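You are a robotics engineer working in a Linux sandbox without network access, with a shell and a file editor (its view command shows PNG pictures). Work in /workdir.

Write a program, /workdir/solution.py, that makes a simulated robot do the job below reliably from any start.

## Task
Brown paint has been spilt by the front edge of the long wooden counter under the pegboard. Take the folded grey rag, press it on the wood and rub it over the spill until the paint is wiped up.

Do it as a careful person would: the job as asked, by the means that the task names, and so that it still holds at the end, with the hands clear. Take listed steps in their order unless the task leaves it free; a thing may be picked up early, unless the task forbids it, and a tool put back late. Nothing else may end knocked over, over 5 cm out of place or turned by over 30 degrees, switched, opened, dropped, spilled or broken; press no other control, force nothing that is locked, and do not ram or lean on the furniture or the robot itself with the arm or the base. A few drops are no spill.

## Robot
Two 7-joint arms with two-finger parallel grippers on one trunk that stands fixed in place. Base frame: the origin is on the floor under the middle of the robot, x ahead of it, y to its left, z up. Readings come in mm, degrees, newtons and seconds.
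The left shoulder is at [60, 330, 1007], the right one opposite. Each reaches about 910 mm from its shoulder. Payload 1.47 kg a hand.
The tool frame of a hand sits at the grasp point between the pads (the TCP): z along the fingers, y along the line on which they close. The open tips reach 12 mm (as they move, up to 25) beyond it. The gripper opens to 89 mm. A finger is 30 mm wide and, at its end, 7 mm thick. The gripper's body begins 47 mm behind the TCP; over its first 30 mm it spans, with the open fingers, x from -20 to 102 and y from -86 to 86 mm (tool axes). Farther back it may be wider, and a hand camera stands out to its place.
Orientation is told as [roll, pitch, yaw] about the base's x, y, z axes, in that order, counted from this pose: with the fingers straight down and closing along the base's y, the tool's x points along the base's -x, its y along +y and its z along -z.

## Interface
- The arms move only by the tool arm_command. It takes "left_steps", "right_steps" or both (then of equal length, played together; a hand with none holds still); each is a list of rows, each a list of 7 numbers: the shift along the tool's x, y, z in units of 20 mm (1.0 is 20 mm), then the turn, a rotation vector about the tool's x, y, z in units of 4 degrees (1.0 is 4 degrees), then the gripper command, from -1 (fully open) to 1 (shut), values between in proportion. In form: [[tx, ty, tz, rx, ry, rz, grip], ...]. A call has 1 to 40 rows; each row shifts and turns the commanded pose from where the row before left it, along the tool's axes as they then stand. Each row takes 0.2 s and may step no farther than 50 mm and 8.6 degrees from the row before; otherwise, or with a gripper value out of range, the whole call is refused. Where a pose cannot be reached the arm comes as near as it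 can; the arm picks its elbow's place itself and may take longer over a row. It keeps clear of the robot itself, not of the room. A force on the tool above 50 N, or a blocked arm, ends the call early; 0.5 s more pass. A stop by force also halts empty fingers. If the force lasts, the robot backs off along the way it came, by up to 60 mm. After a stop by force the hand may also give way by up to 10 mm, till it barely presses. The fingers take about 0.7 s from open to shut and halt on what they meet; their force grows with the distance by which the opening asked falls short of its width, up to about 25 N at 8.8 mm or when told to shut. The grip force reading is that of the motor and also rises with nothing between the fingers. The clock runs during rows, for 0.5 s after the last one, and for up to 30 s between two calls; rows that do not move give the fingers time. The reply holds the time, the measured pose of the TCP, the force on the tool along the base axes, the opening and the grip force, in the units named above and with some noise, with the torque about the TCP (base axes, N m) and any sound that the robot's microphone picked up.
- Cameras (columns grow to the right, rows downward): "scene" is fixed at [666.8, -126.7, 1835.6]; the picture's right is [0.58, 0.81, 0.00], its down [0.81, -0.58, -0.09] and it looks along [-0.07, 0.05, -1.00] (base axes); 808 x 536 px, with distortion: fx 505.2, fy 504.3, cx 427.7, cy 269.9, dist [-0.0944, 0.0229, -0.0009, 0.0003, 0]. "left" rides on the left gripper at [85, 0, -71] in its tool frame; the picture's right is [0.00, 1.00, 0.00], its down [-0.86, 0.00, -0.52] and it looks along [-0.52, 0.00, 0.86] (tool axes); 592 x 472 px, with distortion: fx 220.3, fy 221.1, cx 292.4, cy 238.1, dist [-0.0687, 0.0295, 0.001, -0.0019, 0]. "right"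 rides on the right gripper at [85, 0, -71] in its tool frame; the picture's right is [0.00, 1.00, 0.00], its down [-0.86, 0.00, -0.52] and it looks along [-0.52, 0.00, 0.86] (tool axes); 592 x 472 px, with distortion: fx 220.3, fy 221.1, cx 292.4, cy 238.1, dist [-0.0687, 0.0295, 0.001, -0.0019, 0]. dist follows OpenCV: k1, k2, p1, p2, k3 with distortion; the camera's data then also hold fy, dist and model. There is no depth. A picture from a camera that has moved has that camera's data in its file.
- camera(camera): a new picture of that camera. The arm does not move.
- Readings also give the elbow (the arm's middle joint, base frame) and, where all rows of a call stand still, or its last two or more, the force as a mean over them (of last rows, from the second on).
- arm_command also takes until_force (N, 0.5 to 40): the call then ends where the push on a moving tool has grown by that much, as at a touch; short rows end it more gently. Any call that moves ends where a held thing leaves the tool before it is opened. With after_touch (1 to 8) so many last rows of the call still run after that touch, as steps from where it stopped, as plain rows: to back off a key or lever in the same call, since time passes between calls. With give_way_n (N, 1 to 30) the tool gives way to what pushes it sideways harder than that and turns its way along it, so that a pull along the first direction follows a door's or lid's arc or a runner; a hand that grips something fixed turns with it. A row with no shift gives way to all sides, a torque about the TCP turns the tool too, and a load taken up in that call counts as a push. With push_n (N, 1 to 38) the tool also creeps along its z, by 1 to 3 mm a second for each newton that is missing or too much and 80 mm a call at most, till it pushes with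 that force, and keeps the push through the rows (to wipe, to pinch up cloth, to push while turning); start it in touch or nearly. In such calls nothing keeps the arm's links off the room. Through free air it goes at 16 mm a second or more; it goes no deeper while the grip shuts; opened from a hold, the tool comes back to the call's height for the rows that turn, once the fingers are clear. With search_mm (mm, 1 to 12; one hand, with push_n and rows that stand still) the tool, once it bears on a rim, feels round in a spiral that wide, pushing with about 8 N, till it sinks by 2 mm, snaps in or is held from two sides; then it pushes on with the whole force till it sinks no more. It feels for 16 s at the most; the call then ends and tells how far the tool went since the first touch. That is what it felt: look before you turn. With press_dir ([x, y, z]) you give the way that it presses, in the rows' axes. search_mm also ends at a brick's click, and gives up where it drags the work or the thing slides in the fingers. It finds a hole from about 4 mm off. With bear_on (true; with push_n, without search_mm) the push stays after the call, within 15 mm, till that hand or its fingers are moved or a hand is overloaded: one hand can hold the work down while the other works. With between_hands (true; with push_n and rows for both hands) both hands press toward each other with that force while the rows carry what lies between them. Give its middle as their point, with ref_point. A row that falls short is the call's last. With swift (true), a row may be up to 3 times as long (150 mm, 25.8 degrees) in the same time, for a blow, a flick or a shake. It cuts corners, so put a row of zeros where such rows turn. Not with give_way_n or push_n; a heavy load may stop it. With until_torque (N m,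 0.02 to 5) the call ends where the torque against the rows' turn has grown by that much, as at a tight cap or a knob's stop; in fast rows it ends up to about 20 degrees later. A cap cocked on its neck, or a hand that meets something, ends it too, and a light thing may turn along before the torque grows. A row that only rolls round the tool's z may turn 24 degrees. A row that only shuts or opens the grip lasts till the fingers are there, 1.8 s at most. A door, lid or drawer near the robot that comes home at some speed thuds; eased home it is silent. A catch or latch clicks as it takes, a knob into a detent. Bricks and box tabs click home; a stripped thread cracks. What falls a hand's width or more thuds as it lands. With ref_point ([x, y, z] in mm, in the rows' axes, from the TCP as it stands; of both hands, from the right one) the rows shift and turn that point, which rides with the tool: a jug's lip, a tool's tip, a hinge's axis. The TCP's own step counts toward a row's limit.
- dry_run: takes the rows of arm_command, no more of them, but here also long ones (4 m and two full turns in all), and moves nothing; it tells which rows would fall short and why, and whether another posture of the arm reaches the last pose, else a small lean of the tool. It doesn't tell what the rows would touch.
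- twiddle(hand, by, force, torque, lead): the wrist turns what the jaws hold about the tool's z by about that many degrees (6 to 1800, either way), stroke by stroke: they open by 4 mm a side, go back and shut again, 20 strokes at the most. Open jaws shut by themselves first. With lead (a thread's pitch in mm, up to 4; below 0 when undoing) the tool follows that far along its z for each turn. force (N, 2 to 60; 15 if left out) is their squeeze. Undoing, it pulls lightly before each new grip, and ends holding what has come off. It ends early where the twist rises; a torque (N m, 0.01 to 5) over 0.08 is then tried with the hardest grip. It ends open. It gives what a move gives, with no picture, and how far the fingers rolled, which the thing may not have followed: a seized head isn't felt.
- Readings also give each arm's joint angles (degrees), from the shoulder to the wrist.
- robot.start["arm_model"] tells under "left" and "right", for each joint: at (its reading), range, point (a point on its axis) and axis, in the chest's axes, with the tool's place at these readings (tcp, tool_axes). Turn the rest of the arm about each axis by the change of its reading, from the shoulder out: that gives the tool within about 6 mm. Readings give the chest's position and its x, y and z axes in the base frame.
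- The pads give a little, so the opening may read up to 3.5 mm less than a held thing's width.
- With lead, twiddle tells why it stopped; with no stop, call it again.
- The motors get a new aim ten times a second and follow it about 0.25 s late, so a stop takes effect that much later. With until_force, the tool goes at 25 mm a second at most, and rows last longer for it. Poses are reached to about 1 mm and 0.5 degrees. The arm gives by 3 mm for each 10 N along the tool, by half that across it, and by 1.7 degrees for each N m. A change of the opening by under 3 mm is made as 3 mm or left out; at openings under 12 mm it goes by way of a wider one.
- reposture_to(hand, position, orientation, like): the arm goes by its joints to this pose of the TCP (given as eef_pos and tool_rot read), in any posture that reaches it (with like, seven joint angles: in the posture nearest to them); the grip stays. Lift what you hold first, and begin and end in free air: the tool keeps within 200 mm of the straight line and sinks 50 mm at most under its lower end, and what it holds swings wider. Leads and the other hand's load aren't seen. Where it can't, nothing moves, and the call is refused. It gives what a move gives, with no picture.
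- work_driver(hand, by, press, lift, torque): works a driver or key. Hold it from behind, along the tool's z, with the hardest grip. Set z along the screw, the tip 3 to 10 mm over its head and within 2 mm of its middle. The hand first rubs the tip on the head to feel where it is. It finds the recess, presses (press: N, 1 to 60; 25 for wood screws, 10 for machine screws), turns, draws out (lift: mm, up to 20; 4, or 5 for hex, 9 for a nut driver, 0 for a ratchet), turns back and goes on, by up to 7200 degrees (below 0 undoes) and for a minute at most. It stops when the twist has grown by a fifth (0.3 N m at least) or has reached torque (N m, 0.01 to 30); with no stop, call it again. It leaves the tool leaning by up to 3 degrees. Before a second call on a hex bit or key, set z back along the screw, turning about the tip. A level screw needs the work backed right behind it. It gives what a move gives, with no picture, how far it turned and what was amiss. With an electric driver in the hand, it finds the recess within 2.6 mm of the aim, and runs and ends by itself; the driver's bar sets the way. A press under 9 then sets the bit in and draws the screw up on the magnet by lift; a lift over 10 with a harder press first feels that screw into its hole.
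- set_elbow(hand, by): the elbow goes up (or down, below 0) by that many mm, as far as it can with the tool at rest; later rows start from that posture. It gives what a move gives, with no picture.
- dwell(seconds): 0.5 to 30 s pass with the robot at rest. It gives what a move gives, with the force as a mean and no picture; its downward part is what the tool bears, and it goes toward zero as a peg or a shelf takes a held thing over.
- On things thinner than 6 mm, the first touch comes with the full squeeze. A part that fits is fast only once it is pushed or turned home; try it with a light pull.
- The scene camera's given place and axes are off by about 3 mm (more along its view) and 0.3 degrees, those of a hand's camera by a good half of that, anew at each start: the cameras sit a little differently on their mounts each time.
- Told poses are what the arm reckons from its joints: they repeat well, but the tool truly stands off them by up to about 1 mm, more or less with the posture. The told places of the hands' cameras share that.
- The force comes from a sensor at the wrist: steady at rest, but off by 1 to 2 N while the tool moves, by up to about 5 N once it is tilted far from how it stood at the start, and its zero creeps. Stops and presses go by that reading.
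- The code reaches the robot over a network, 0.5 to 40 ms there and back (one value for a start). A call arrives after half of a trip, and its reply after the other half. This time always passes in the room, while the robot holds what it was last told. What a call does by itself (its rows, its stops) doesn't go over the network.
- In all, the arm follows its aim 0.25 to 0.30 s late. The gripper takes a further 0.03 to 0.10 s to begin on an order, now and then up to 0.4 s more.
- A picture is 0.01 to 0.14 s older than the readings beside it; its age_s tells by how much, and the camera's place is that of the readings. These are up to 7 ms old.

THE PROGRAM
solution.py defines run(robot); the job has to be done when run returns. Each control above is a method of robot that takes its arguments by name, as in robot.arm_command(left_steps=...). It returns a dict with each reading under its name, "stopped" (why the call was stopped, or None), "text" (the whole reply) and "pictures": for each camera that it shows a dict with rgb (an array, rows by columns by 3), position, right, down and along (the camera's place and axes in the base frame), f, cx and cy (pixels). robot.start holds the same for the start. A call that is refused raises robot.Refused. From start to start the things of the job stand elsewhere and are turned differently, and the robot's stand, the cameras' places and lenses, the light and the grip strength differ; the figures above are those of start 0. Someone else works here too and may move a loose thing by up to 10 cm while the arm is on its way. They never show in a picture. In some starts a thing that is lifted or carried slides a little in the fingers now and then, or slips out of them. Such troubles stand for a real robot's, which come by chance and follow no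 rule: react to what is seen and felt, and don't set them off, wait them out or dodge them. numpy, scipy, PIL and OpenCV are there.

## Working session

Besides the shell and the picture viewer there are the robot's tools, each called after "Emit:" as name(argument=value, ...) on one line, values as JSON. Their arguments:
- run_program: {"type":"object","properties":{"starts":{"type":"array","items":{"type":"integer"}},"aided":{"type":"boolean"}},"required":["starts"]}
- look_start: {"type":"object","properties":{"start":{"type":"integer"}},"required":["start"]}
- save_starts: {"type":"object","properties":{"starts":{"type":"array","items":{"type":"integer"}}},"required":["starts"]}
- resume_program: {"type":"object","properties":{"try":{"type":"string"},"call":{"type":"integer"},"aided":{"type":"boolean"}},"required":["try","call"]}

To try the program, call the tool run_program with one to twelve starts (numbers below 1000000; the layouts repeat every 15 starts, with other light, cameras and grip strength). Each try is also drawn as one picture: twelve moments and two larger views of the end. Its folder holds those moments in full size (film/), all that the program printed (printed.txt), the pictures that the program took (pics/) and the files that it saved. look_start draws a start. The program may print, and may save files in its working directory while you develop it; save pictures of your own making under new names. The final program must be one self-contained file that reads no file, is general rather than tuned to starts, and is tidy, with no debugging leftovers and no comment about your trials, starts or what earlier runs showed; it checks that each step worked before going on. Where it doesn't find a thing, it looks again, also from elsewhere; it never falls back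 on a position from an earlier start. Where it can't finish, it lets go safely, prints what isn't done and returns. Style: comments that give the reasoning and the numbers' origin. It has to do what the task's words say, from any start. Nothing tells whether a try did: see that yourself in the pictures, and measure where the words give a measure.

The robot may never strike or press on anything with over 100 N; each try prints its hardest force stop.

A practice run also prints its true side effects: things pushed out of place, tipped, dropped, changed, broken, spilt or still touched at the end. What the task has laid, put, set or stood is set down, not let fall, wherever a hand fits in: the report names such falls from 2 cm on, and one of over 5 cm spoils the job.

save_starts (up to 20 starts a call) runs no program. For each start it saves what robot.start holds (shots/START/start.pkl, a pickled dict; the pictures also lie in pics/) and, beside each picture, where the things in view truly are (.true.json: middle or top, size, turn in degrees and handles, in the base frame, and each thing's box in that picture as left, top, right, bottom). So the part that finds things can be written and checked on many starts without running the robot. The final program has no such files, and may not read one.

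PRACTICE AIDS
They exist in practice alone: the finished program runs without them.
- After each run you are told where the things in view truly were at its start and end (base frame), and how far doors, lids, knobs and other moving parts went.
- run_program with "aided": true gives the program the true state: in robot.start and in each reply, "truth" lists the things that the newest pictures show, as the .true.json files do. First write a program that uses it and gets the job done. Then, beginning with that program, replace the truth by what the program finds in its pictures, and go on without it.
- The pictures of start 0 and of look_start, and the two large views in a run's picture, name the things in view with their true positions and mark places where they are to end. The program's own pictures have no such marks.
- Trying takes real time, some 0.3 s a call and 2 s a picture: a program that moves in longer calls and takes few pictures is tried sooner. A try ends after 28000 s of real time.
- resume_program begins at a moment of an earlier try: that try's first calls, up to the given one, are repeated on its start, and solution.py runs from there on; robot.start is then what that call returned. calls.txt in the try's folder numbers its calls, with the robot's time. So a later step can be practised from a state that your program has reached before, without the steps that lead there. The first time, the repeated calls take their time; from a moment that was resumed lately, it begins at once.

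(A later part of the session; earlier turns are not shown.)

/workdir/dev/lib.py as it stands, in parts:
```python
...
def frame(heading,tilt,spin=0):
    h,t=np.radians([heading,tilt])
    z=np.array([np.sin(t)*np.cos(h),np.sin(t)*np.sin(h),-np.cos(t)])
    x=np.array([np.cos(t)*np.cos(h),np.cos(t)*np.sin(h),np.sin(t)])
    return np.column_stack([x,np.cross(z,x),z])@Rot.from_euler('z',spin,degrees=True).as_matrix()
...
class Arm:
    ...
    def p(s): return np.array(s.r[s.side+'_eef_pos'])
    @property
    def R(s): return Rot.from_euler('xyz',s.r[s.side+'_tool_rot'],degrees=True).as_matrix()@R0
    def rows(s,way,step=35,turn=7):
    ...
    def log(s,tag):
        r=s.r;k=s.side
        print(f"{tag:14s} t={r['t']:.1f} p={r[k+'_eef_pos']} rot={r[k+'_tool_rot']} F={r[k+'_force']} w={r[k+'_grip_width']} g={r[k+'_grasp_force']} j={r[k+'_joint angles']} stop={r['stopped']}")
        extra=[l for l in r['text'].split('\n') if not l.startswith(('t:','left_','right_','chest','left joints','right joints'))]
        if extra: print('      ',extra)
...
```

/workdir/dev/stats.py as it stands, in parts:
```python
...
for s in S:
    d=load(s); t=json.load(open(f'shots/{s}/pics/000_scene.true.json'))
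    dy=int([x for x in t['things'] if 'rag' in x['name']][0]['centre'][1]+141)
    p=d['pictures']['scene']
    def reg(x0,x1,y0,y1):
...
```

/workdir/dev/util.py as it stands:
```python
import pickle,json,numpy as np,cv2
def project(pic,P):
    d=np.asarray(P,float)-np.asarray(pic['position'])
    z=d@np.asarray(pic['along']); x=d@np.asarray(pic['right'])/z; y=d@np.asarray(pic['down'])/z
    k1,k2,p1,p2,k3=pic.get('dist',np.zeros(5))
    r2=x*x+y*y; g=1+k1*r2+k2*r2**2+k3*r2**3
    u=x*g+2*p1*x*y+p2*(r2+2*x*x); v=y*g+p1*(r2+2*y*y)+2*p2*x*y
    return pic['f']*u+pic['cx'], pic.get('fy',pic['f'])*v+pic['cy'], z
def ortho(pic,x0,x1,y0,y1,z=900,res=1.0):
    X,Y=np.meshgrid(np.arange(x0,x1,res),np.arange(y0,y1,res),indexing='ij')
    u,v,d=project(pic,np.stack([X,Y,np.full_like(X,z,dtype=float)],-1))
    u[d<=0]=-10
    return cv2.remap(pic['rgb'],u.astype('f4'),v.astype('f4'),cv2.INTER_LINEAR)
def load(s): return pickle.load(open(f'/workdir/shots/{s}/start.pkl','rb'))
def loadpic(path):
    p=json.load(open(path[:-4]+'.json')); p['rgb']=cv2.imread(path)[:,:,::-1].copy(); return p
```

View /tmp/o.png

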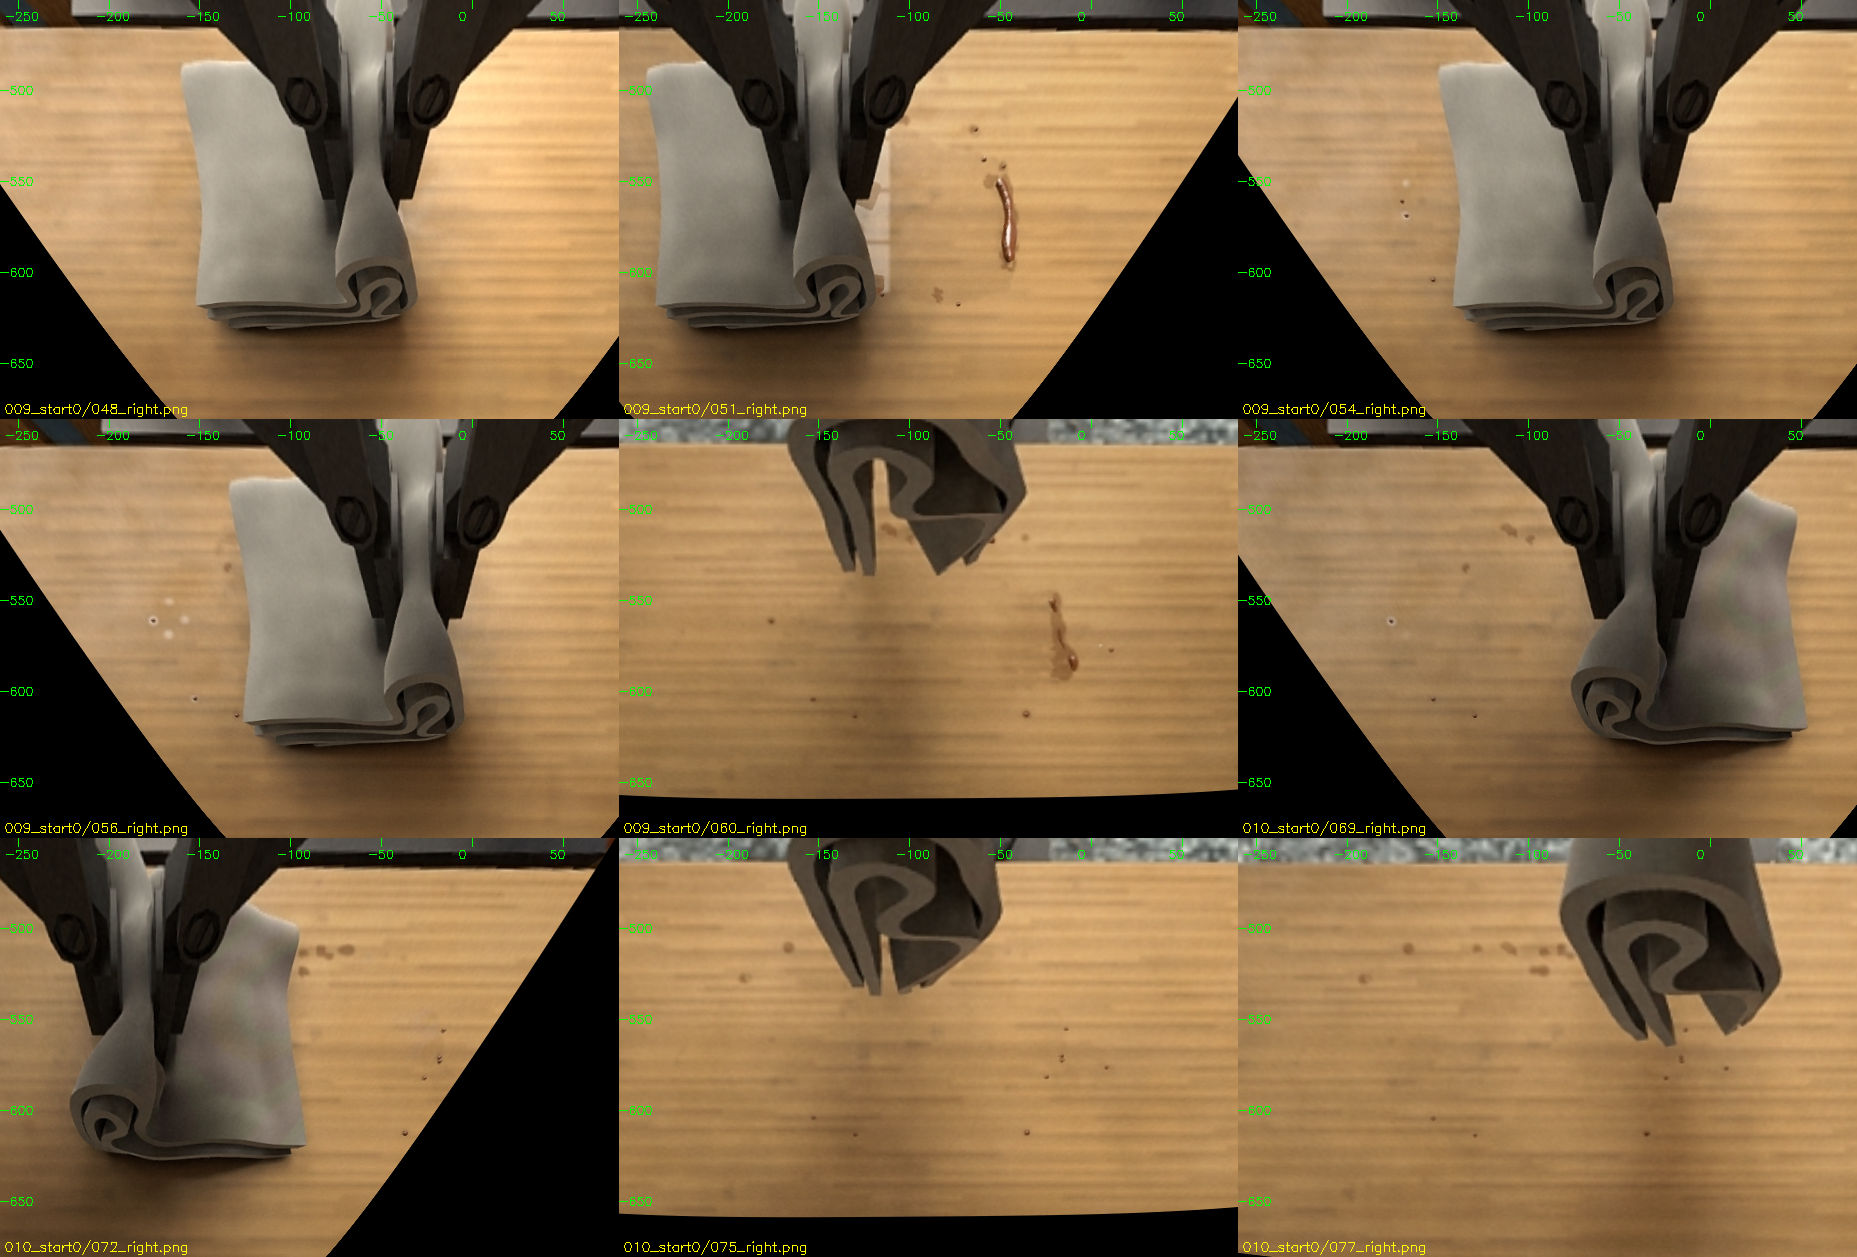

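```bash
cd /workdir; cat > dev/core.py <<'EOF'
"""Wipe the spilt paint off the counter with the folded rag.

The right hand finds the spill, slides the rag to where it can be pinched from
straight above, lifts it, lays it on the paint and rubs until its camera sees bare
wood. A moving rag shoves wet paint ahead of itself, so it never slides toward the
counter's front edge: strokes run along that edge and step away from it, and every
other way is made through the air.

Lengths are in mm, angles in degrees, forces in N; heights count from the wood.
"""
import cv2
import numpy as np
from scipy import ndimage
from scipy.spatial.transform import Rotation

# The arm, from the robot's description and the link lengths of its arm_model.
SHOULDER = np.array([60.0, -330.0, 1007.0])
WRIST_BEHIND, WRIST_ASIDE = 247.0, 76.0   # the wrist point, seen from the TCP
EASY_STRETCH, FULL_STRETCH = 635.0, 646.0  # shoulder to wrist; a straight arm has 649
MAX_LEAN = 60                             # beyond this the wrist housing nears the wood
CAMERA_IN_TOOL = np.array([85.0, 0.0, -71.0])
FINGERS_DOWN = np.diag([-1.0, 1.0, -1.0])  # tool axes at roll = pitch = yaw = 0
ROW_TIME, ROWS_PER_CALL = 0.2, 40
LEFT_REST = np.array([330.0, 290.0, 1180.0])  # before its own shoulder, out of the way

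OPEN, HALF_OPEN, SHUT = -1.0, -0.3, 1.0   # 89, 58 and 0 mm
HELD_WIDTH = 3.5                          # one doubled layer of cloth is about 6 mm

# Heights of the TCP. Shut fingertips reach 25 mm beyond it, and the 240 mm rag,
# less the 89 mm gathered in the jaws, hangs about 85 mm below those.
LOOK_HEIGHT = 190
CARRY_HEIGHT = 150
HOVER_HEIGHT = 70
LAID_HEIGHT = 42                          # four layers of cloth under the fingertips
RAG_TOP = 8
ROLL_OUT = 130                            # a bit more than the descent keeps it taut

TOUCH_FORCE = 5                           # well over the sensor's 2 N error in motion
DRAG_FORCE, PINCH_FORCE, WIPE_FORCE = 7, 10, 12

TRAVEL_SPEED, DRAG_SPEED = 150, 75        # mm/s
RUB_SPEED, SOAK_SPEED = 50, 20
ROW_PITCH = 35                            # 30 mm fingers press the cloth a bit wider
OVERRUN = 25                              # a stroke ends this far past the paint
SIDE_ROOM = 80                            # machines stand to both sides, so the hand
                                          # keeps this near to the spill's two flanks
PUDDLE_AREA = 500                         # mm2; from here on paint is soaked up first
CLEAN_AREA = 15                           # mm2; a few pinheads, the cameras' limit
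MAX_PASSES, MAX_TAKES = 7, 6
USUAL_BENCH_HEIGHT = 900.0                # only seeds the triangulation


class Failed(Exception):
    """A step did not work and trying again will not help."""


class RagLost(Exception):
    """The rag is no longer between the fingers."""


def heading(angle):
    return np.array([np.cos(np.radians(angle)), np.sin(np.radians(angle))])


def bearing(vector):
    return float(np.degrees(np.arctan2(vector[1], vector[0])))


def within_right_angle(angle):
    """The smallest turn that does the same for a line, which has no front or back."""
    return (angle + 90) % 180 - 90


def tool_axes(yaw, lean=0):
    """Fingers down, leaning toward yaw, with both tips level.

    The camera rides on the far, upper side, so it stays off the wood at any lean.
    """
    turn = Rotation.from_euler("ZY", [yaw, -lean], degrees=True)
    return turn.as_matrix() @ np.diag([1.0, -1.0, -1.0])


def in_reach(position, axes, stretch=EASY_STRETCH):
    """The wrist may lie anywhere on a circle round the tool's axis."""
    to_shoulder = SHOULDER - (position - WRIST_BEHIND * axes[:, 2])
    along = to_shoulder @ axes[:, 2]
    across = np.linalg.norm(to_shoulder - along * axes[:, 2])
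    return np.hypot(along, across - WRIST_ASIDE) <= stretch


def least_lean(position, yaw, stretch=EASY_STRETCH):
    """Tool axes as upright as the arm's reach allows there, or None."""
    for lean in range(0, MAX_LEAN + 1, 2):
        if in_reach(position, tool_axes(yaw, lean), stretch):
            return tool_axes(yaw, lean)
    return None


class Hand:
    """Moves one hand through poses given in the base frame."""

    def __init__(self, robot, side):
        self.robot, self.side = robot, side
        self.reply = robot.start
        self.grip = OPEN
        self.loaded = False

    def reading(self, name):
        return np.array(self.reply[f"{self.side}_{name}"], float)

    @property
    def position(self):
        return self.reading("eef_pos")

    @property
    def axes(self):
        turn = Rotation.from_euler("xyz", self.reading("tool_rot"), degrees=True)
        return turn.as_matrix() @ FINGERS_DOWN

    @property
    def holds_cloth(self):
        return self.reading("grip_width") > HELD_WIDTH

    def rows(self, poses, speed):
        """Straight lines through (position, axes) poses; axes of None stay as they are."""
        position, axes, rows = self.position, self.axes, []
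        for goal, goal_axes in poses:
            turn = Rotation.from_matrix(np.eye(3) if goal_axes is None else axes.T @ goal_axes)
            turn = turn.as_rotvec(degrees=True)
            count = int(max(np.linalg.norm(goal - position) / (speed * ROW_TIME),
                            np.linalg.norm(turn) / 7)) + 1    # a row may turn by 8.6
            shift, turn = (goal - position) / count, turn / count
            for _ in range(count):
                rows.append([*(axes.T @ shift / 20).tolist(), *(turn / 4).tolist(), self.grip])
                axes = axes @ Rotation.from_rotvec(turn, degrees=True).as_matrix()
            position = goal
        return rows

    def still(self, seconds):
        return [[0.0] * 6 + [self.grip]] * round(seconds / ROW_TIME)

    def send(self, rows, **options):
        """Play the rows; returns why they were stopped, or None."""
        for first in range(0, len(rows), ROWS_PER_CALL):
            steps = {f"{self.side}_steps": rows[first:first + ROWS_PER_CALL]}
            self.reply = self.robot.arm_command(**steps, **options)
            stopped = self.reply["stopped"]
            if stopped and self.loaded:
                # If the rag has slipped out, the fingers need a moment to show it.
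                self.reply = self.robot.dwell(seconds=0.5)
            if self.loaded and not self.holds_cloth:
                self.loaded = False
                raise RagLost
            if stopped:
                return stopped
        return None

    def move(self, *poses):
        """Go through free air.

        The first move after a press ends up to 10 mm low, as the arm springs back.
        """
        for way in (poses, poses[-1:]):
            stopped = self.send(self.rows(way, TRAVEL_SPEED))
            if stopped:
                raise Failed(f"the arm was held up ({stopped})")
            if np.linalg.norm(self.position - poses[-1][0]) < 15:
                return
        raise Failed("the arm cannot reach where it has to go")

    def touch(self, *poses):
        """Go gently through the poses until something bears on the fingers."""
        if not self.send(self.rows(poses, 25), until_force=TOUCH_FORCE):
            raise Failed("the hand did not meet the counter where it was seen")

    def press(self, force, seconds, poses=(), speed=RUB_SPEED):
        """Push straight down for a while, then slide through the poses still pushing."""
        rows = self.still(seconds) + self.rows(poses, speed)
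        stopped = self.send(rows, push_n=force, press_dir=(-self.axes[2]).tolist())
        if stopped:
            raise Failed(f"the hand was held up on the counter ({stopped})")
        if self.reading("force")[2] < force / 3:
            raise Failed("the hand does not bear on the counter")

    def open(self, grip=OPEN):
        self.grip, self.loaded = grip, False
        self.send(self.still(ROW_TIME))


class Patch:
    """Some cells of a top view, as points of the base frame."""

    def __init__(self, view, mask):
        self.view, self.mask = view, mask
        self.points = view.xy[mask]
        self.middle = self.points.mean(axis=0)
        self.area = mask.sum() * view.cell ** 2
        rim = view.grown(mask, 8) & ~view.grown(mask, 4)
        self.cut_off = (rim & ~view.seen).any()
        self.wood_around = (rim & view.wood).sum() / max((rim & view.seen).sum(), 1)

    def shape(self):
        """Bearing of the long side, length and width (of an evenly filled rectangle)."""
        spread, directions = np.linalg.eigh(np.cov(self.points.T))
        width, length = np.sqrt(12 * spread)
        return bearing(directions[:, 1]), length, width


class TopView:
    """A picture redrawn onto a level plane; rows run along the base's x, columns along y.

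    Colours are logarithmic ratios, counted from the wood's own, so that neither
    brightness nor colour cast matters. As (red/green, green/blue) the wood stays within
    (0.05, 0.09) of zero, neutral grey lies at (-0.22, -0.32), the paint at (0.30, 0.24).
    """

    def __init__(self, picture, height, middle, half_size, cell, on_hand):
        self.eye, self.height, self.cell = np.array(picture["position"]), height, cell
        steps = np.arange(-half_size, half_size + cell, cell)
        self.xy = np.dstack(np.meshgrid(middle[0] + steps, middle[1] + steps, indexing="ij"))
        ray = np.dstack([self.xy, np.full(self.xy.shape[:2], height)]) - self.eye
        depth = np.maximum(ray @ picture["along"], 1.0)
        self.right, self.down = ray @ picture["right"] / depth, ray @ picture["down"] / depth
        column, row = self.pixels(picture)
        rows, columns = picture["rgb"].shape[:2]
        self.seen = ((np.hypot(self.right, self.down) < 1.7) & (column > 2) & (row > 2)
                     & (column < columns - 3) & (row < rows - 3))
        if on_hand:
            self.seen &= self.down < 0.11     # the fingertips begin at a slope of 0.15

        rgb = cv2.GaussianBlur(picture["rgb"].astype(np.float32), (0, 0), 0.8)
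        log = np.log(cv2.remap(rgb, column, row, cv2.INTER_LINEAR) + 4)
        red, yellow = log[..., 0] - log[..., 1], log[..., 1] - log[..., 2]
        light = log.mean(axis=2)
        tan = self.seen & (abs(red - 0.25) < 0.15) & (abs(yellow - 0.38) < 0.18)
        if not tan.any():
            self.seen, tan = tan, ~tan
        self.red, self.yellow, self.light = (c - np.median(c[tan]) for c in (red, yellow, light))
        self.wood = self.seen & (abs(self.red) < 0.11) & (abs(self.yellow) < 0.18)
        self.grey = self.seen & (self.red + self.yellow < -0.29) & (self.red < -0.08)
        self.brown = self.seen & (self.red > 0.13) & (self.yellow > -0.1) & (self.yellow < 0.6)

    def pixels(self, picture):
        """OpenCV's lens model."""
        k1, k2, p1, p2, k3 = picture.get("dist", np.zeros(5))
        x, y = np.clip(self.right, -2, 2), np.clip(self.down, -2, 2)
        r2 = x * x + y * y
        radial = 1 + r2 * (k1 + r2 * (k2 + r2 * k3))
        x, y = (x * radial + 2 * p1 * x * y + p2 * (r2 + 2 * x * x),
                y * radial + 2 * p2 * x * y + p1 * (r2 + 2 * y * y))
        return ((picture["cx"] + picture["f"] * x).astype(np.float32),
                (picture["cy"] + picture.get("fy", picture["f"]) * y).astype(np.float32))

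    def grown(self, mask, by):
        return self.depth_inside(~mask) <= by

    def depth_inside(self, mask):
        return cv2.distanceTransform(mask.astype(np.uint8), cv2.DIST_L2, 5) * self.cell

    def lookup(self, values, points):
        index = np.rint((points - self.xy[0, 0]) / self.cell).astype(int)
        return values[tuple(np.clip(index, 0, len(values) - 1).T)]

    def patches(self, mask, thinnest, smallest, largest):
        """Connected parts of the mask within an area range, without thin spurs."""
        mask = mask & self.grown(self.depth_inside(mask) > thinnest / 2, thinnest)
        labels, _ = ndimage.label(mask)
        areas = np.bincount(labels.ravel()) * self.cell ** 2
        return [Patch(self, ndimage.binary_fill_holes(labels == k))
                for k in range(1, len(areas)) if smallest <= areas[k] <= largest]

    def spill(self):
        """An island in the wood that is brown, at least at its rim: wet paint may glare."""
        def brown_area(patch):
            return (patch.mask & self.brown).sum() * self.cell ** 2

        islands = [p for p in self.patches(self.seen & ~self.wood, 8, PUDDLE_AREA, 30000)
                   if p.wood_around > 0.9 and not p.cut_off and brown_area(p) > 0.1 * p.area]
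        return max(islands, key=brown_area, default=None)

    def rag(self, on_counter, near=None):
        """A mid-grey patch with wood round it, from a wad's area to the unfolded rag's.

        The machines' grey parts are darker, or smaller than a 60 x 100 mm wad.
        """
        cloth = self.grey & on_counter & (self.light > -1.0) & (self.light < 0.6)
        found = [p for p in self.patches(cloth, 16, 5500, 65000) if p.wood_around > 0.5]
        if near is None:
            return max(found, key=lambda p: p.area * p.wood_around ** 2, default=None)
        found = [p for p in found if np.linalg.norm(p.middle - near) < 200]
        return min(found, key=lambda p: np.linalg.norm(p.middle - near), default=None)

    def front_edge(self, near):
        """A point on the counter's near edge and the edge's inward normal, or None."""
        labels, _ = ndimage.label(self.depth_inside(self.wood) > self.cell)
        counter = labels == 1 + np.argmax(np.bincount(labels.ravel(), minlength=2)[1:])
        columns = np.flatnonzero(counter.any(axis=0) & (abs(self.xy[0, :, 1] - near[1]) < 150))
        first = counter[:, columns].argmax(axis=0)
        in_sight = self.seen[np.maximum(first - 5, 0), columns]
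        points = self.xy[first - 1, columns][in_sight]
        if len(points) * self.cell < 100:
            return None
        dx, dy, x, y = cv2.fitLine(points.astype(np.float32), cv2.DIST_L1, 0, 0.01, 0.01).ravel()
        return np.array([x, y], float), np.sign(dy) * np.array([dy, -dx], float)

    def traces(self):
        """Paint that is left, and where this view can tell.

        Specks and smears are only a little redder than the wood, so they are held against
        its median over 30 mm along the grain, which takes the grain itself out.
        """
        foreign = self.depth_inside(~self.wood & ~self.brown & (self.light < 0.3)) > 4
        clear = self.seen & ~self.grown(foreign, 12)
        window = (1, int(30 / self.cell) | 1)
        redder = self.red - ndimage.median_filter(self.red, window)
        darker = ndimage.median_filter(self.light, window) - self.light
        return clear & (self.brown | ((redder > 0.05) & (darker > 0.06))), clear


def crossing(patches):
    """The point nearest to all sight lines through the patches, and the worst miss."""
    eyes = np.array([p.view.eye for p in patches])
    rays = np.array([np.append(p.middle, p.view.height) for p in patches]) - eyes
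    rays /= np.linalg.norm(rays, axis=1, keepdims=True)
    across = np.eye(3) - rays[:, :, None] * rays[:, None, :]
    point = np.linalg.solve(across.sum(axis=0), np.einsum("nij,nj->i", across, eyes))
    return point, np.linalg.norm(np.einsum("nij,nj->ni", across, point - eyes), axis=1).max()


class Counter:
    """Counter coordinates: depth behind the front edge, and place along it to the left."""

    def __init__(self, height, origin, inward):
        self.height, self.origin, self.yaw = height, origin, bearing(inward)
        self.frame = np.array([inward, [-inward[1], inward[0]]])

    def local(self, xy):
        return (xy - self.origin) @ self.frame.T

    def xy(self, depth, along):
        return self.origin + np.array([depth, along]) @ self.frame

    def above(self, xy, height):
        return np.append(xy, self.height + height)

    def pose(self, xy, height, yaw=None):
        """A pose over xy, with the fingers closing along the edge unless yaw is given."""
        position = self.above(xy, height)
        axes = least_lean(position, self.yaw if yaw is None else yaw)
        if axes is None:
            raise Failed("a place on the counter is out of reach")
        return position, axes


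class Job:
    def __init__(self, robot):
        self.robot = robot
        self.hand = Hand(robot, "right")
        self.counter = None
        self.spill = None       # the spill as first seen, in counter coordinates
        self.lane = None        # how far the hand may go along the edge, both ways
        self.bay = None         # where the rag is pinched, and left at the end
        self.rag_guess = None
        self.passes = 0
        self.swept = False
        self.paint_left = None  # mm2 at the last look

    # ---- looking

    def picture(self, camera):
        return self.robot.camera(camera=camera)["pictures"][camera]

    def overview(self, height):
        """The scene camera's view of all that the arm can reach."""
        return TopView(self.picture("scene"), height, (700, -150), 600, 3, on_hand=False)

    def survey(self):
        """Find the spill, the counter's height and its front edge."""
        left = Hand(self.robot, "left")
        left.move((LEFT_REST, None))
        self.hand.reply = left.reply
        from_above = self.overview(USUAL_BENCH_HEIGHT).spill()

        # Half a turn brings the camera to the far side; clockwise, the last joint has room.
        # The hand ends it 130 mm clear of the left one, which is more than the camera juts out.
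        start = self.hand.position
        self.hand.move((start, tool_axes(90)), (start, tool_axes(0)))

        # Failing the overview, search the strip that the upright hand reaches.
        places = [] if from_above is None else [from_above.middle]
        places += [np.array([550.0, y]) for y in (-100, -200, 0)]
        for place in places:
            if self.measure(place):
                return
        raise Failed("no spill was found on the counter")

    def measure(self, place):
        """Look at a place from both sides; the two sight lines to the spill give its height."""
        pictures = []
        for side in (-1, 1):
            # The camera, 85 mm ahead of the TCP and looking back, then has the spill and
            # the edge in the part of its picture that the fingers leave free.
            xy = place + (-45, side * SIDE_ROOM)
            self.hand.move((np.append(xy, USUAL_BENCH_HEIGHT + LOOK_HEIGHT), tool_axes(0)))
            pictures.append(self.picture("right"))

        def spills(height):
            found = [TopView(p, height, place, 260, 1, on_hand=True).spill() for p in pictures]
            return [patch for patch in found if patch]

        found = spills(USUAL_BENCH_HEIGHT)
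        if len(found) == 1:
            found += filter(None, [self.overview(USUAL_BENCH_HEIGHT).spill()])
        if len(found) < 2:
            return False
        point, miss = crossing(found)
        found = spills(point[2])
        edges = [edge for edge in (p.view.front_edge(p.middle) for p in found) if edge]
        if miss > 10 or not edges:    # the cameras' mounts account for about 5 mm
            return False

        self.counter = Counter(point[2], *edges[0])
        self.spill = self.counter.local(max(found, key=lambda p: p.area).points)
        low, high = self.spill.min(axis=0), self.spill.max(axis=0)
        self.lane = (low[1] - SIDE_ROOM, high[1] + SIDE_ROOM)
        # Half the rag's width and a 25 mm gap behind the paint, toward the right shoulder.
        self.bay = self.counter.xy(high[0] + 85, self.lane[0] + 50)
        print(f"Spill of {len(self.spill)} mm2 at {np.rint(point)}, {low[0]:.0f} mm from the edge.")
        return True

    def in_lane(self, xy):
        depth, along = self.counter.local(xy)
        return self.counter.xy(depth, np.clip(along, *self.lane))

    def rag_view(self, xy):
        height = self.counter.height + RAG_TOP
        return TopView(self.picture("right"), height, xy, 300, 2, on_hand=True)

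    def rag_in(self, view, near=None):
        # The floor is grey too, so only what lies behind the edge counts.
        return view.rag(self.counter.local(view.xy)[..., 0] > 8, near)

    def look_for_rag(self, xy):
        """Look at xy from 270 mm, as steeply as the reach allows.

        The camera looks 31 degrees behind the fingers; the middle of the picture's free
        part lies 18 degrees ahead of that.
        """
        target = self.counter.above(self.in_lane(xy), 0)
        yaw = self.counter.yaw
        for lean in range(0, MAX_LEAN + 1, 5):
            axes = tool_axes(yaw, lean)
            position = target - 270 * tool_axes(yaw, lean - 13)[:, 2] - axes @ CAMERA_IN_TOOL
            if in_reach(position, axes):
                self.hand.move((position, axes))
                return self.rag_in(self.rag_view(xy), xy)
        return None

    def rag_places(self):
        """Where to look for the rag, the likeliest place first."""
        if self.rag_guess is not None:
            yield self.rag_guess
        self.stand_back()
        rag = self.rag_in(self.overview(self.counter.height + RAG_TOP))
        if rag:
            yield rag.middle
        for depth in (420, 260, 100):   # a look covers about 300 mm of the counter's depth
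            for along in self.lane:
                yield self.counter.xy(depth, along)

    def find_rag(self):
        for place in self.rag_places():
            rag = self.look_for_rag(place)
            if rag and rag.cut_off:
                rag = self.look_for_rag(rag.middle) or rag
            if rag:
                self.rag_guess = rag.middle
                return rag
        raise Failed("the rag was not found on the counter")

    def rag_has_stayed(self, rag):
        """A last look just before the touch, since someone may have moved the rag.

        From so near only its far part shows, so that part is compared.
        """
        view = self.rag_view(rag.middle)
        expected = rag.points[view.lookup(view.seen, rag.points)]
        now = view.patches(view.grey & (self.counter.local(view.xy)[..., 0] > 8), 16, 1000, 65000)
        return len(expected) == 0 or any(
            np.linalg.norm(patch.middle - expected.mean(axis=0)) < 20 for patch in now)

    def look_for_paint(self):
        """Paint cells of 1 mm2 in counter coordinates, from three viewpoints.

        The hanging rag hides a strip of each picture, and glare may hide some more.
        """
        counter = self.counter
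        middle = self.spill.mean(axis=0)
        paint, checked = False, False
        for side in (-1, 0, 1):
            # 65 mm in, the rag hangs wholly over the counter.
            xy = counter.xy(max(middle[0] - 45, 65), middle[1] + side * SIDE_ROOM)
            self.hand.move(counter.pose(xy, LOOK_HEIGHT))
            view = TopView(self.picture("right"), counter.height, counter.xy(*middle), 170, 1,
                           on_hand=True)
            traces, clear = view.traces()
            if self.hand.loaded:
                # Stains on the hanging cloth are not on the wood.
                clear &= (abs(view.right) > 0.3) | (view.down < -0.6)
            paint, checked = paint | (traces & clear), checked | clear
        local = counter.local(view.xy)
        # All that the pressed cloth can have touched; the last 4 mm blur into the floor.
        zone = ((local[..., 0] > 4) & (local[..., 0] < self.spill[:, 0].max() + 55)
                & (local[..., 1] > self.lane[0] - OVERRUN) & (local[..., 1] < self.lane[1] + OVERRUN))
        if checked[zone].mean() < 0.8:
            raise Failed("the wiped place could not be seen")
        self.paint_left = int((paint & zone).sum())
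        return local[paint & zone]

    # ---- taking the rag

    def take_rag(self):
        for _ in range(8):
            rag = self.find_rag()
            direction, length, width = rag.shape()
            # Closing along the long side puts both fingertips on cloth, also on a wad.
            askew = within_right_angle(direction - 90 - self.counter.yaw)
            yaw = self.counter.yaw + (askew if length > 1.15 * width else 0)
            if not in_reach(self.counter.above(rag.middle, HOVER_HEIGHT), tool_axes(yaw),
                            FULL_STRETCH):
                self.draw_near(rag, self.counter.yaw - yaw)
            elif self.pinch(rag, yaw):
                return
        raise Failed("the rag could not be pinched")

    def drag_hold(self, rag, yaw):
        """Where two fingertips reach onto the rag best, and the tool axes there.

        A pull through the rag's middle does not turn it, so the spot keeps near that line
        and in the lane. Only for a rag at the limit of reach is it put close to the hem.
        """
        view, counter = rag.view, self.counter
        inside = view.depth_inside(rag.mask)
        tip = 33 * heading(yaw + 90)    # the middle of a fingertip of the half open hand
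        margin = np.minimum(view.lookup(inside, rag.points + tip),
                            view.lookup(inside, rag.points - tip))
        along = counter.local(rag.points)[:, 1]
        off_lane = abs(along - np.clip(along, self.lane[0] + 15, self.lane[1]))
        off_line = abs((rag.points - rag.middle) @ heading(bearing(self.bay - rag.middle) + 90))
        cost = np.linalg.norm(rag.points - SHOULDER[:2], axis=1) + 3 * off_lane
        for hem, stretch, centring in ((25, EASY_STRETCH, 1), (8, FULL_STRETCH, 0)):
            if (margin >= hem).any():
                spot = rag.points[np.where(margin >= hem, cost + centring * off_line, np.inf).argmin()]
                axes = least_lean(counter.above(spot, HOVER_HEIGHT), yaw, stretch)
                if axes is not None:
                    return spot, axes
        raise Failed("the rag lies out of reach")

    def draw_near(self, rag, turn):
        """Slide the rag to the bay under two fingertips, squaring it to the edge on the way.

        Far back the hand has to lean, and a leaning pinch would hold the cloth askew.
        """
        hand, counter = self.hand, self.counter
        spot, axes = self.drag_hold(rag, bearing(rag.middle - SHOULDER[:2]))
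        hand.grip = HALF_OPEN
        hand.move((counter.above(spot, HOVER_HEIGHT), axes))
        if self.rag_has_stayed(rag):
            hand.touch((counter.above(spot, 5), None))
            turn = Rotation.from_euler("z", np.clip(turn, -35, 35), degrees=True).as_matrix()
            goal = self.bay + turn[:2, :2] @ (spot - rag.middle)
            hand.press(DRAG_FORCE, 0.6, [(np.append(goal, hand.position[2]), turn @ axes)],
                       DRAG_SPEED)
            hand.move((counter.above(goal, HOVER_HEIGHT), None))
            self.rag_guess = self.bay

    def pinch(self, rag, yaw):
        """Gather a ridge of all layers between the fingers, and lift the rag by it."""
        hand, counter = self.hand, self.counter
        hand.grip = OPEN
        hand.move((counter.above(rag.middle, HOVER_HEIGHT), tool_axes(yaw)))
        if not self.rag_has_stayed(rag):
            return False
        hand.touch((counter.above(rag.middle, -5), None))
        hand.press(PINCH_FORCE, 0.6)
        hand.grip = SHUT
        hand.press(PINCH_FORCE, 1.2)
        if not hand.holds_cloth:
            hand.open()
            hand.move((counter.above(rag.middle, HOVER_HEIGHT), None))
            return False
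        hand.loaded = True
        hand.move(counter.pose(rag.middle, CARRY_HEIGHT + 10, yaw))
        return True

    # ---- wiping

    def lay_down(self, depth, along, way):
        """Come down slantwise (way: +1 leftward, -1 rightward) with the fingers ending there.

        The hanging ends touch first and the cloth rolls out behind the fingers as a flat
        pad, which keeps them off the wood. Lowered straight it would crumple.
        """
        hand, counter = self.hand, self.counter
        end = counter.xy(depth, along)
        hand.move(counter.pose(counter.xy(depth, along - way * ROLL_OUT), CARRY_HEIGHT))
        hand.touch(counter.pose(end, LAID_HEIGHT), (counter.above(end, 10), None))

    def rub(self, corners, speed, soak=0.6):
        level = self.hand.position[2]
        poses = [(np.append(self.counter.xy(*corner), level), None) for corner in corners]
        self.hand.press(WIPE_FORCE, soak, poses, speed)

    def lift(self):
        self.hand.move(self.counter.pose(self.hand.position[:2], CARRY_HEIGHT + 10))

    def soak_up(self, paint):
        """Cover the puddle, let the cloth drink, then rub slowly on and back across it."""
        low, high = paint.min(axis=0), paint.max(axis=0)
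        depth = max((low[0] + high[0]) / 2, ROW_PITCH)
        way = self.way_in(low[1], high[1])
        near, far = (low[1], high[1])[::way]
        self.lay_down(depth, np.clip(far + way * 5, *self.lane), way)
        stops = np.clip([far + way * 40, near - way * OVERRUN], *self.lane)
        self.rub([(depth, along) for along in stops], SOAK_SPEED, soak=3)
        self.lift()

    def way_in(self, low, high):
        """From which side to lay the rag on a stretch so that the fingers end at its far end.

        The sides alternate, which brings dry cloth under the fingers, if the lane has room.
        """
        way = -1 if self.passes % 2 else 1
        start = (high if way > 0 else low) - way * ROLL_OUT
        return way if self.lane[0] <= start <= self.lane[1] else -way

    def sweep(self, paint):
        """Rub over all these points in rows along the edge, the frontmost row first.

        Thin paint comes off only where the fingers press the cloth, hence the close rows.
        """
        rows = []
        while len(paint):
            # The fingertips, 30 mm wide, stay wholly on the counter.
            depth = max(paint[:, 0].min() + ROW_PITCH / 2, OVERRUN)
            covered = paint[:, 0] <= depth + ROW_PITCH / 2
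            along = paint[covered, 1]
            rows.append((depth, np.clip([along.min() - OVERRUN, along.max() + OVERRUN], *self.lane)))
            paint = paint[~covered]
        way = self.way_in(*rows[0][1])
        corners = [(rows[0][0], along) for along in rows[0][1][::-way]]
        for depth, ends in rows[1:]:
            corners += [(depth, along) for along in sorted(ends, key=lambda e: abs(e - corners[-1][1]))]
        self.lay_down(*corners[0], way)
        self.rub(corners[1:], RUB_SPEED)
        self.lift()

    def wet_ground(self):
        """Points all over where soaking can have left a film too faint for the camera."""
        low, high = self.spill.min(axis=0), self.spill.max(axis=0)
        depths = np.arange(low[0] - 20, high[0] + 20, 1.0)
        return np.array([(depth, along) for depth in depths for along in (low[1] - 35, high[1] + 50)])

    def wipe(self):
        paint = self.look_for_paint() if self.passes else self.spill
        while self.passes < MAX_PASSES and (len(paint) > CLEAN_AREA or not self.swept):
            if len(paint) >= PUDDLE_AREA:
                self.soak_up(paint)
                self.swept = False
            else:
                self.sweep(paint if self.swept else np.vstack([paint, self.wet_ground()]))
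                self.swept = True
            self.passes += 1
            paint = self.look_for_paint()
            print(f"After pass {self.passes}, {len(paint)} mm2 of paint show.")

    # ---- leaving

    def put_down(self):
        """Lay the rag in the bay, unpressed so that it gives no paint back."""
        depth, along = self.counter.local(self.bay)
        self.lay_down(depth, along, -1)
        self.let_go()

    def let_go(self):
        self.hand.open(HALF_OPEN)
        self.rag_guess = self.hand.position[:2]
        self.lift()

    def stand_back(self):
        """Hold the hand high over the front edge, clear of everything."""
        self.hand.move(self.counter.pose(self.counter.xy(0, self.lane[0] + 30), LOOK_HEIGHT + 50))

    def do(self):
        self.survey()
        rag = self.rag_in(self.overview(self.counter.height + RAG_TOP))
        self.rag_guess = rag and rag.middle
        for _ in range(MAX_TAKES):
            try:
                self.take_rag()
                self.wipe()
                self.put_down()
            except RagLost:
                print("The rag slipped out of the fingers.")
                self.let_go()
            if self.swept and (self.paint_left <= CLEAN_AREA or self.passes >= MAX_PASSES):
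                break
        else:
            raise Failed("the rag kept slipping out of the fingers")
        self.stand_back()
        if self.paint_left > CLEAN_AREA:
            raise Failed(f"{self.paint_left} mm2 of paint still show")

    def give_up(self):
        """Leave the rag on the counter and the hand clear, as far as that still goes."""
        if self.counter is None:
            return
        steps = [self.lift, self.put_down] if self.hand.loaded else []
        for step in steps + [self.let_go, self.stand_back]:
            try:
                step()
            except (Failed, RagLost, self.robot.Refused) as trouble:
                print(f"While letting go: {trouble}")


def run(robot):
    job = Job(robot)
    try:
        job.do()
        print("The paint is wiped up and the rag lies on the counter.")
    except (Failed, robot.Refused) as trouble:
        print(f"The wiping is not done: {trouble}.")
        job.give_up()
EOF
cat > dev/t1.py <<'EOF'
import sys,time; sys.path.insert(0,'dev')
from util import *; import core
S=list(range(15))+list(range(100,120))
for s in S:
    d=load(s); t=json.load(open(f'shots/{s}/pics/000_scene.true.json'))
    c=[x for x in t['things'] if 'rag' in x['name']][0]['centre']; dy=c[1]+141
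    t0=time.time()
    v=core.TopView(d['pictures']['scene'],900,(700,-150),600,3,False)
    sp=v.spill()
    v2=core.TopView(d['pictures']['scene'],908,(700,-150),600,3,False)
    on=v2.xy[...,0]>470
    r=v2.rag(on)
    cloth = v2.grey & on & (v2.light > -1.0) & (v2.light < 0.6)
    oth=[(np.rint(p.middle).tolist(),int(p.area),round(p.wood_around,2)) for p in v2.patches(cloth,16,3000,65000) if np.linalg.norm(p.middle-c[:2])>60]
    print(s,'spill',None if sp is None else (np.round(sp.middle-[0,dy]),int(sp.area)),'rag',None if r is None else (np.round(r.middle-c[:2]),int(r.area),np.round(r.shape()),round(r.wood_around,2),r.cut_off),oth,round(time.time()-t0,2))
EOF
python3 dev/t1.py 2>&1 | sed 's/np.float64//g; s/array//g; s/np\.//g'
```

```text
0 spill (([ 576., -102.]), 3834) rag (([-216., -442.]), 53271, ([ 76., 352., 167.]), (0.83), True_) [([685.0, -583.0], 53271, (0.83)), ([563.0, -408.0], 3906, (0.96)), ([688.0, 298.0], 24462, (0.36))] 0.12
1 spill (([568., -96.]), 3897) rag (([-6., -1.]), 27612, ([ 93., 234., 117.]), (1.0), True_) [([518.0, -385.0], 4248, (0.85)), ([641.0, -585.0], 53217, (0.47)), ([663.0, 290.0], 21159, (0.65)), ([1110.0, -387.0], 11988, (0.98))] 0.11
2 spill (([574., -98.]), 3906) rag (([-2., -0.]), 28035, ([ 91., 236., 118.]), (1.0), True_) [([534.0, -423.0], 4158, (0.88)), ([659.0, -599.0], 48330, (0.58)), ([673.0, 272.0], 28791, (0.73)), ([1124.0, -464.0], 17163, (0.87))] 0.09
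3 spill (([571., -98.]), 3744) rag (([-5.,  0.]), 28206, ([ 91., 238., 118.]), (1.0), True_) [([588.0, 401.0], 21717, (0.17)), ([527.0, -481.0], 4185, (0.93)), ([656.0, -633.0], 37323, (0.57)), ([671.0, 188.0], 20970, (0.68)), ([889.0, -723.0], 3726, (0.97)), ([1112.0, -509.0], 8874, (0.96))] 0.12
4 spill (([ 571., -103.]), 3744) rag (([-3., -2.]), 29097, ([ 89., 240., 121.]), (1.0), False_) [([534.0, -418.0], 4239, (0.97)), ([656.0, -594.0], 50868, (0.66)), ([673.0, 296.0], 33300, (0.71)), ([881.0, -669.0], 9423, (0.97)), ([1124.0, -532.0], 36513, (0.73))] 0.11
5 spill (([571., -98.]), 3771) rag (([-3.,  1.]), 29214, ([ 89., 240., 121.]), (1.0), False_) [([669.0, -594.0], 51876, (0.7)), ([543.0, -417.0], 4131, (0.99)), ([684.0, 290.0], 29970, (0.56))] 0.1
6 spill (([ 565., -106.]), 3978) rag (([-4., -6.]), 29232, ([ 89., 242., 121.]), (1.0), False_) [([516.0, -436.0], 4347, (0.88)), ([643.0, -606.0], 48483, (0.59)), ([662.0, 269.0], 29646, (0.75)), ([818.0, 233.0], 4806, (0.05))] 0.09
7 spill (([ 571., -100.]), 4005) rag (([-4., -1.]), 28818, ([ 89., 239., 120.]), (1.0), True_) [([663.0, 274.0], 5130, (0.25)), ([1111.0, 127.0], 39294, (0.4))] 0.06
8 spill (([ 573., -104.]), 3708) rag (([-4., -7.]), 28413, ([ 90., 237., 119.]), (1.0), True_) [([590.0, 421.0], 14058, (0.12)), ([524.0, -442.0], 4230, (0.88)), ([648.0, -617.0], 43425, (0.56)), ([675.0, 220.0], 18711, (0.69)), ([1110.0, -443.0], 9351, (0.98))] 0.1
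9 spill (([596., -96.]), 1062) rag (([-2.,  4.]), 28764, ([ 90., 240., 120.]), (1.0), False_) [([517.0, -464.0], 3915, (0.89)), ([644.0, -614.0], 45693, (0.5)), ([653.0, 245.0], 31059, (0.71)), ([812.0, 200.0], 4509, (0.03)), ([888.0, -707.0], 5067, (0.94))] 0.1
10 spill (([ 570., -107.]), 3816) rag (([-2., -4.]), 28746, ([ 89., 240., 119.]), (1.0), True_) [([656.0, 360.0], 26397, (0.68))] 0.07
11 spill (([ 569., -100.]), 3816) rag (([-9., -2.]), 27288, ([ 92., 232., 117.]), (1.0), True_) [([532.0, 293.0], 17910, (0.19)), ([524.0, -495.0], 4104, (0.86)), ([651.0, -648.0], 32985, (0.61)), ([665.0, 124.0], 6363, (0.48)), ([877.0, -692.0], 6894, (0.95)), ([1107.0, -358.0], 8280, (0.88))] 0.12
12 spill (([ 569., -109.]), 3798) rag (([ -7., -11.]), 28431, ([ 90., 236., 119.]), (1.0), True_) [([534.0, -439.0], 4266, (0.93)), ([662.0, -605.0], 46728, (0.61)), ([657.0, 237.0], 19017, (0.53)), ([876.0, -648.0], 8982, (0.95)), ([1120.0, -360.0], 15615, (0.85))] 0.12
13 spill (([570., -97.]), 3825) rag (([-3.,  4.]), 29142, ([ 89., 240., 121.]), (1.0), False_) [([672.0, -597.0], 50580, (0.69)), ([546.0, -419.0], 4077, (1.0)), ([689.0, 287.0], 32049, (0.68)), ([1097.0, -670.0], 3843, (0.7))] 0.1
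14 spill (([ 568., -103.]), 3825) rag (([-236., -459.]), 50328, ([ 79., 312., 169.]), (0.78), False_) [([665.0, -600.0], 50328, (0.78)), ([537.0, -427.0], 4239, (0.97)), ([678.0, 289.0], 32481, (0.73)), ([1099.0, 360.0], 4014, (0.65))] 0.1
100 spill (([ 572., -105.]), 3969) rag (([-4., -2.]), 28062, ([ 86., 234., 119.]), (1.0), True_) [([549.0, -350.0], 4212, (0.95)), ([646.0, -381.0], 5733, (0.53)), ([679.0, 352.0], 22635, (0.37)), ([1134.0, 79.0], 28107, (0.73))] 0.09
101 spill (([ 570., -103.]), 3717) rag (([-243., -415.]), 46287, ([ 84., 284., 165.]), (0.83), False_) [([532.0, -457.0], 4338, (0.99)), ([658.0, -606.0], 46287, (0.83)), ([673.0, 251.0], 31995, (0.73)), ([880.0, -694.0], 6273, (0.97))] 0.1
102 spill (([ 571., -104.]), 3807) rag (([-1., -3.]), 28782, ([ 87., 239., 120.]), (1.0), True_) [([632.0, -562.0], 61803, (0.67)), ([664.0, 322.0], 27819, (0.6)), ([1121.0, 186.0], 9765, (0.95))] 0.09
103 spill (([573., -98.]), 4068) rag (([-2.,  9.]), 27306, ([ 84., 231., 118.]), (1.0), True_) [([544.0, -382.0], 4392, (0.96)), ([658.0, -425.0], 16686, (0.91)), ([650.0, 271.0], 4545, (0.45)), ([1131.0, 52.0], 17568, (0.89))] 0.09
104 spill (([569., -96.]), 3915) rag (([-6.,  4.]), 29043, ([ 88., 240., 121.]), (1.0), False_) [([541.0, -371.0], 4239, (0.96)), ([656.0, -453.0], 29466, (0.84)), ([674.0, 312.0], 27621, (0.62)), ([1127.0, 372.0], 10800, (0.63))] 0.1
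105 spill (([574., -96.]), 3816) rag (([-2.,  4.]), 29322, ([ 89., 240., 122.]), (1.0), False_) [([565.0, -445.0], 4203, (0.94)), ([705.0, -582.0], 35154, (0.58)), ([911.0, -687.0], 4284, (0.97)), ([985.0, 112.0], 3645, (0.88)), ([1267.0, -583.0], 17739, (0.0))] 0.09
106 spill (([ 574., -102.]), 3906) rag (([-1., -6.]), 28377, ([ 91., 235., 119.]), (1.0), True_) [([552.0, -376.0], 4230, (0.98)), ([685.0, -559.0], 52677, (0.55)), ([1135.0, -252.0], 23922, (0.7))] 0.09
107 spill (([ 576., -104.]), 3960) rag (([-0., 12.]), 25497, ([ 82., 217., 118.]), (1.0), True_) [([552.0, -394.0], 4257, (0.93)), ([672.0, 300.0], 19539, (0.47)), ([1128.0, 3.0], 16938, (0.95))] 0.09
108 spill (([573., -98.]), 3798) rag (([-1.,  2.]), 28899, ([ 89., 240., 120.]), (1.0), False_) [([531.0, -457.0], 4266, (0.96)), ([656.0, -606.0], 44982, (0.7)), ([667.0, 250.0], 29871, (0.56)), ([897.0, -723.0], 3960, (0.96))] 0.1
109 spill (([ 567., -101.]), 4032) rag (([-9.,  0.]), 28485, ([ 88., 236., 120.]), (1.0), True_) [([550.0, -399.0], 3699, (1.0)), ([685.0, 301.0], 24723, (0.32)), ([1123.0, -32.0], 25965, (0.66))] 0.09
110 spill (([ 574., -104.]), 3699) rag (([-4., -3.]), 28548, ([ 89., 237., 120.]), (1.0), False_) [([671.0, -596.0], 50436, (0.74)), ([548.0, -419.0], 3879, (0.98)), ([686.0, 273.0], 29223, (0.68)), ([1106.0, -572.0], 17370, (0.81))] 0.11
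111 spill (([ 124., -558.]), 1089) rag (([-6., -6.]), 29169, ([ 89., 241., 121.]), (1.0), False_) [([512.0, -420.0], 4104, (0.92)), ([638.0, -589.0], 54396, (0.58)), ([653.0, 303.0], 33021, (0.81)), ([815.0, 314.0], 8127, (0.26))] 0.12
112 spill (([ 567., -104.]), 3690) rag (([-9., -3.]), 28692, ([ 89., 238., 120.]), (1.0), False_) [([654.0, -590.0], 52560, (0.63)), ([533.0, -415.0], 4122, (0.94)), ([672.0, 298.0], 33507, (0.7)), ([1115.0, -596.0], 25146, (0.76))] 0.1
113 spill (([563., -97.]), 3798) rag (([-14.,  -3.]), 26901, ([ 94., 229., 117.]), (1.0), True_) [([494.0, 282.0], 8442, (0.22)), ([522.0, -446.0], 4275, (0.89)), ([649.0, -622.0], 40617, (0.58)), ([630.0, 184.0], 4905, (0.6)), ([1113.0, -321.0], 14130, (0.85))] 0.1
114 spill (([ 563., -105.]), 3960) rag (([-10.,  -3.]), 29475, ([ 89., 241., 122.]), (1.0), False_) [([552.0, -490.0], 4221, (0.98)), ([695.0, -603.0], 32580, (0.5)), ([895.0, -709.0], 5463, (0.96)), ([1117.0, -708.0], 7191, (0.18))] 0.09
115 spill (([572., -98.]), 3852) rag (([1., 2.]), 29115, ([ 89., 241., 121.]), (1.0), False_) [([666.0, 359.0], 29097, (0.84))] 0.07
116 spill (([565., -97.]), 4005) rag (([227., 350.]), 55854, ([ 86., 744., 130.]), (0.77), True_) [([548.0, -426.0], 3960, (0.96)), ([670.0, -472.0], 17991, (0.87)), ([678.0, 251.0], 25758, (0.49)), ([1128.0, 160.0], 55854, (0.77))] 0.09
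117 spill (([ 574., -103.]), 3870) rag (([-0., -4.]), 28836, ([ 90., 238., 120.]), (1.0), True_) [([548.0, -443.0], 3969, (0.95)), ([678.0, -615.0], 42507, (0.68)), ([886.0, -655.0], 11142, (0.92)), ([1135.0, -324.0], 39510, (0.7))] 0.1
118 spill (([571., -97.]), 3789) rag (([-231., -453.]), 52038, ([ 76., 336., 169.]), (0.79), False_) [([670.0, -594.0], 52038, (0.79)), ([546.0, -415.0], 4185, (1.0)), ([690.0, 292.0], 30195, (0.59)), ([1115.0, -531.0], 34866, (0.93))] 0.1
119 spill (([576., -99.]), 3897) rag (([-16.,  17.]), 34704, ([113., 283., 155.]), (0.85), False_) [([553.0, -465.0], 4374, (0.94)), ([692.0, -629.0], 37809, (0.57)), ([878.0, -733.0], 4320, (0.99)), ([1118.0, -700.0], 7038, (0.37))] 0.09
```

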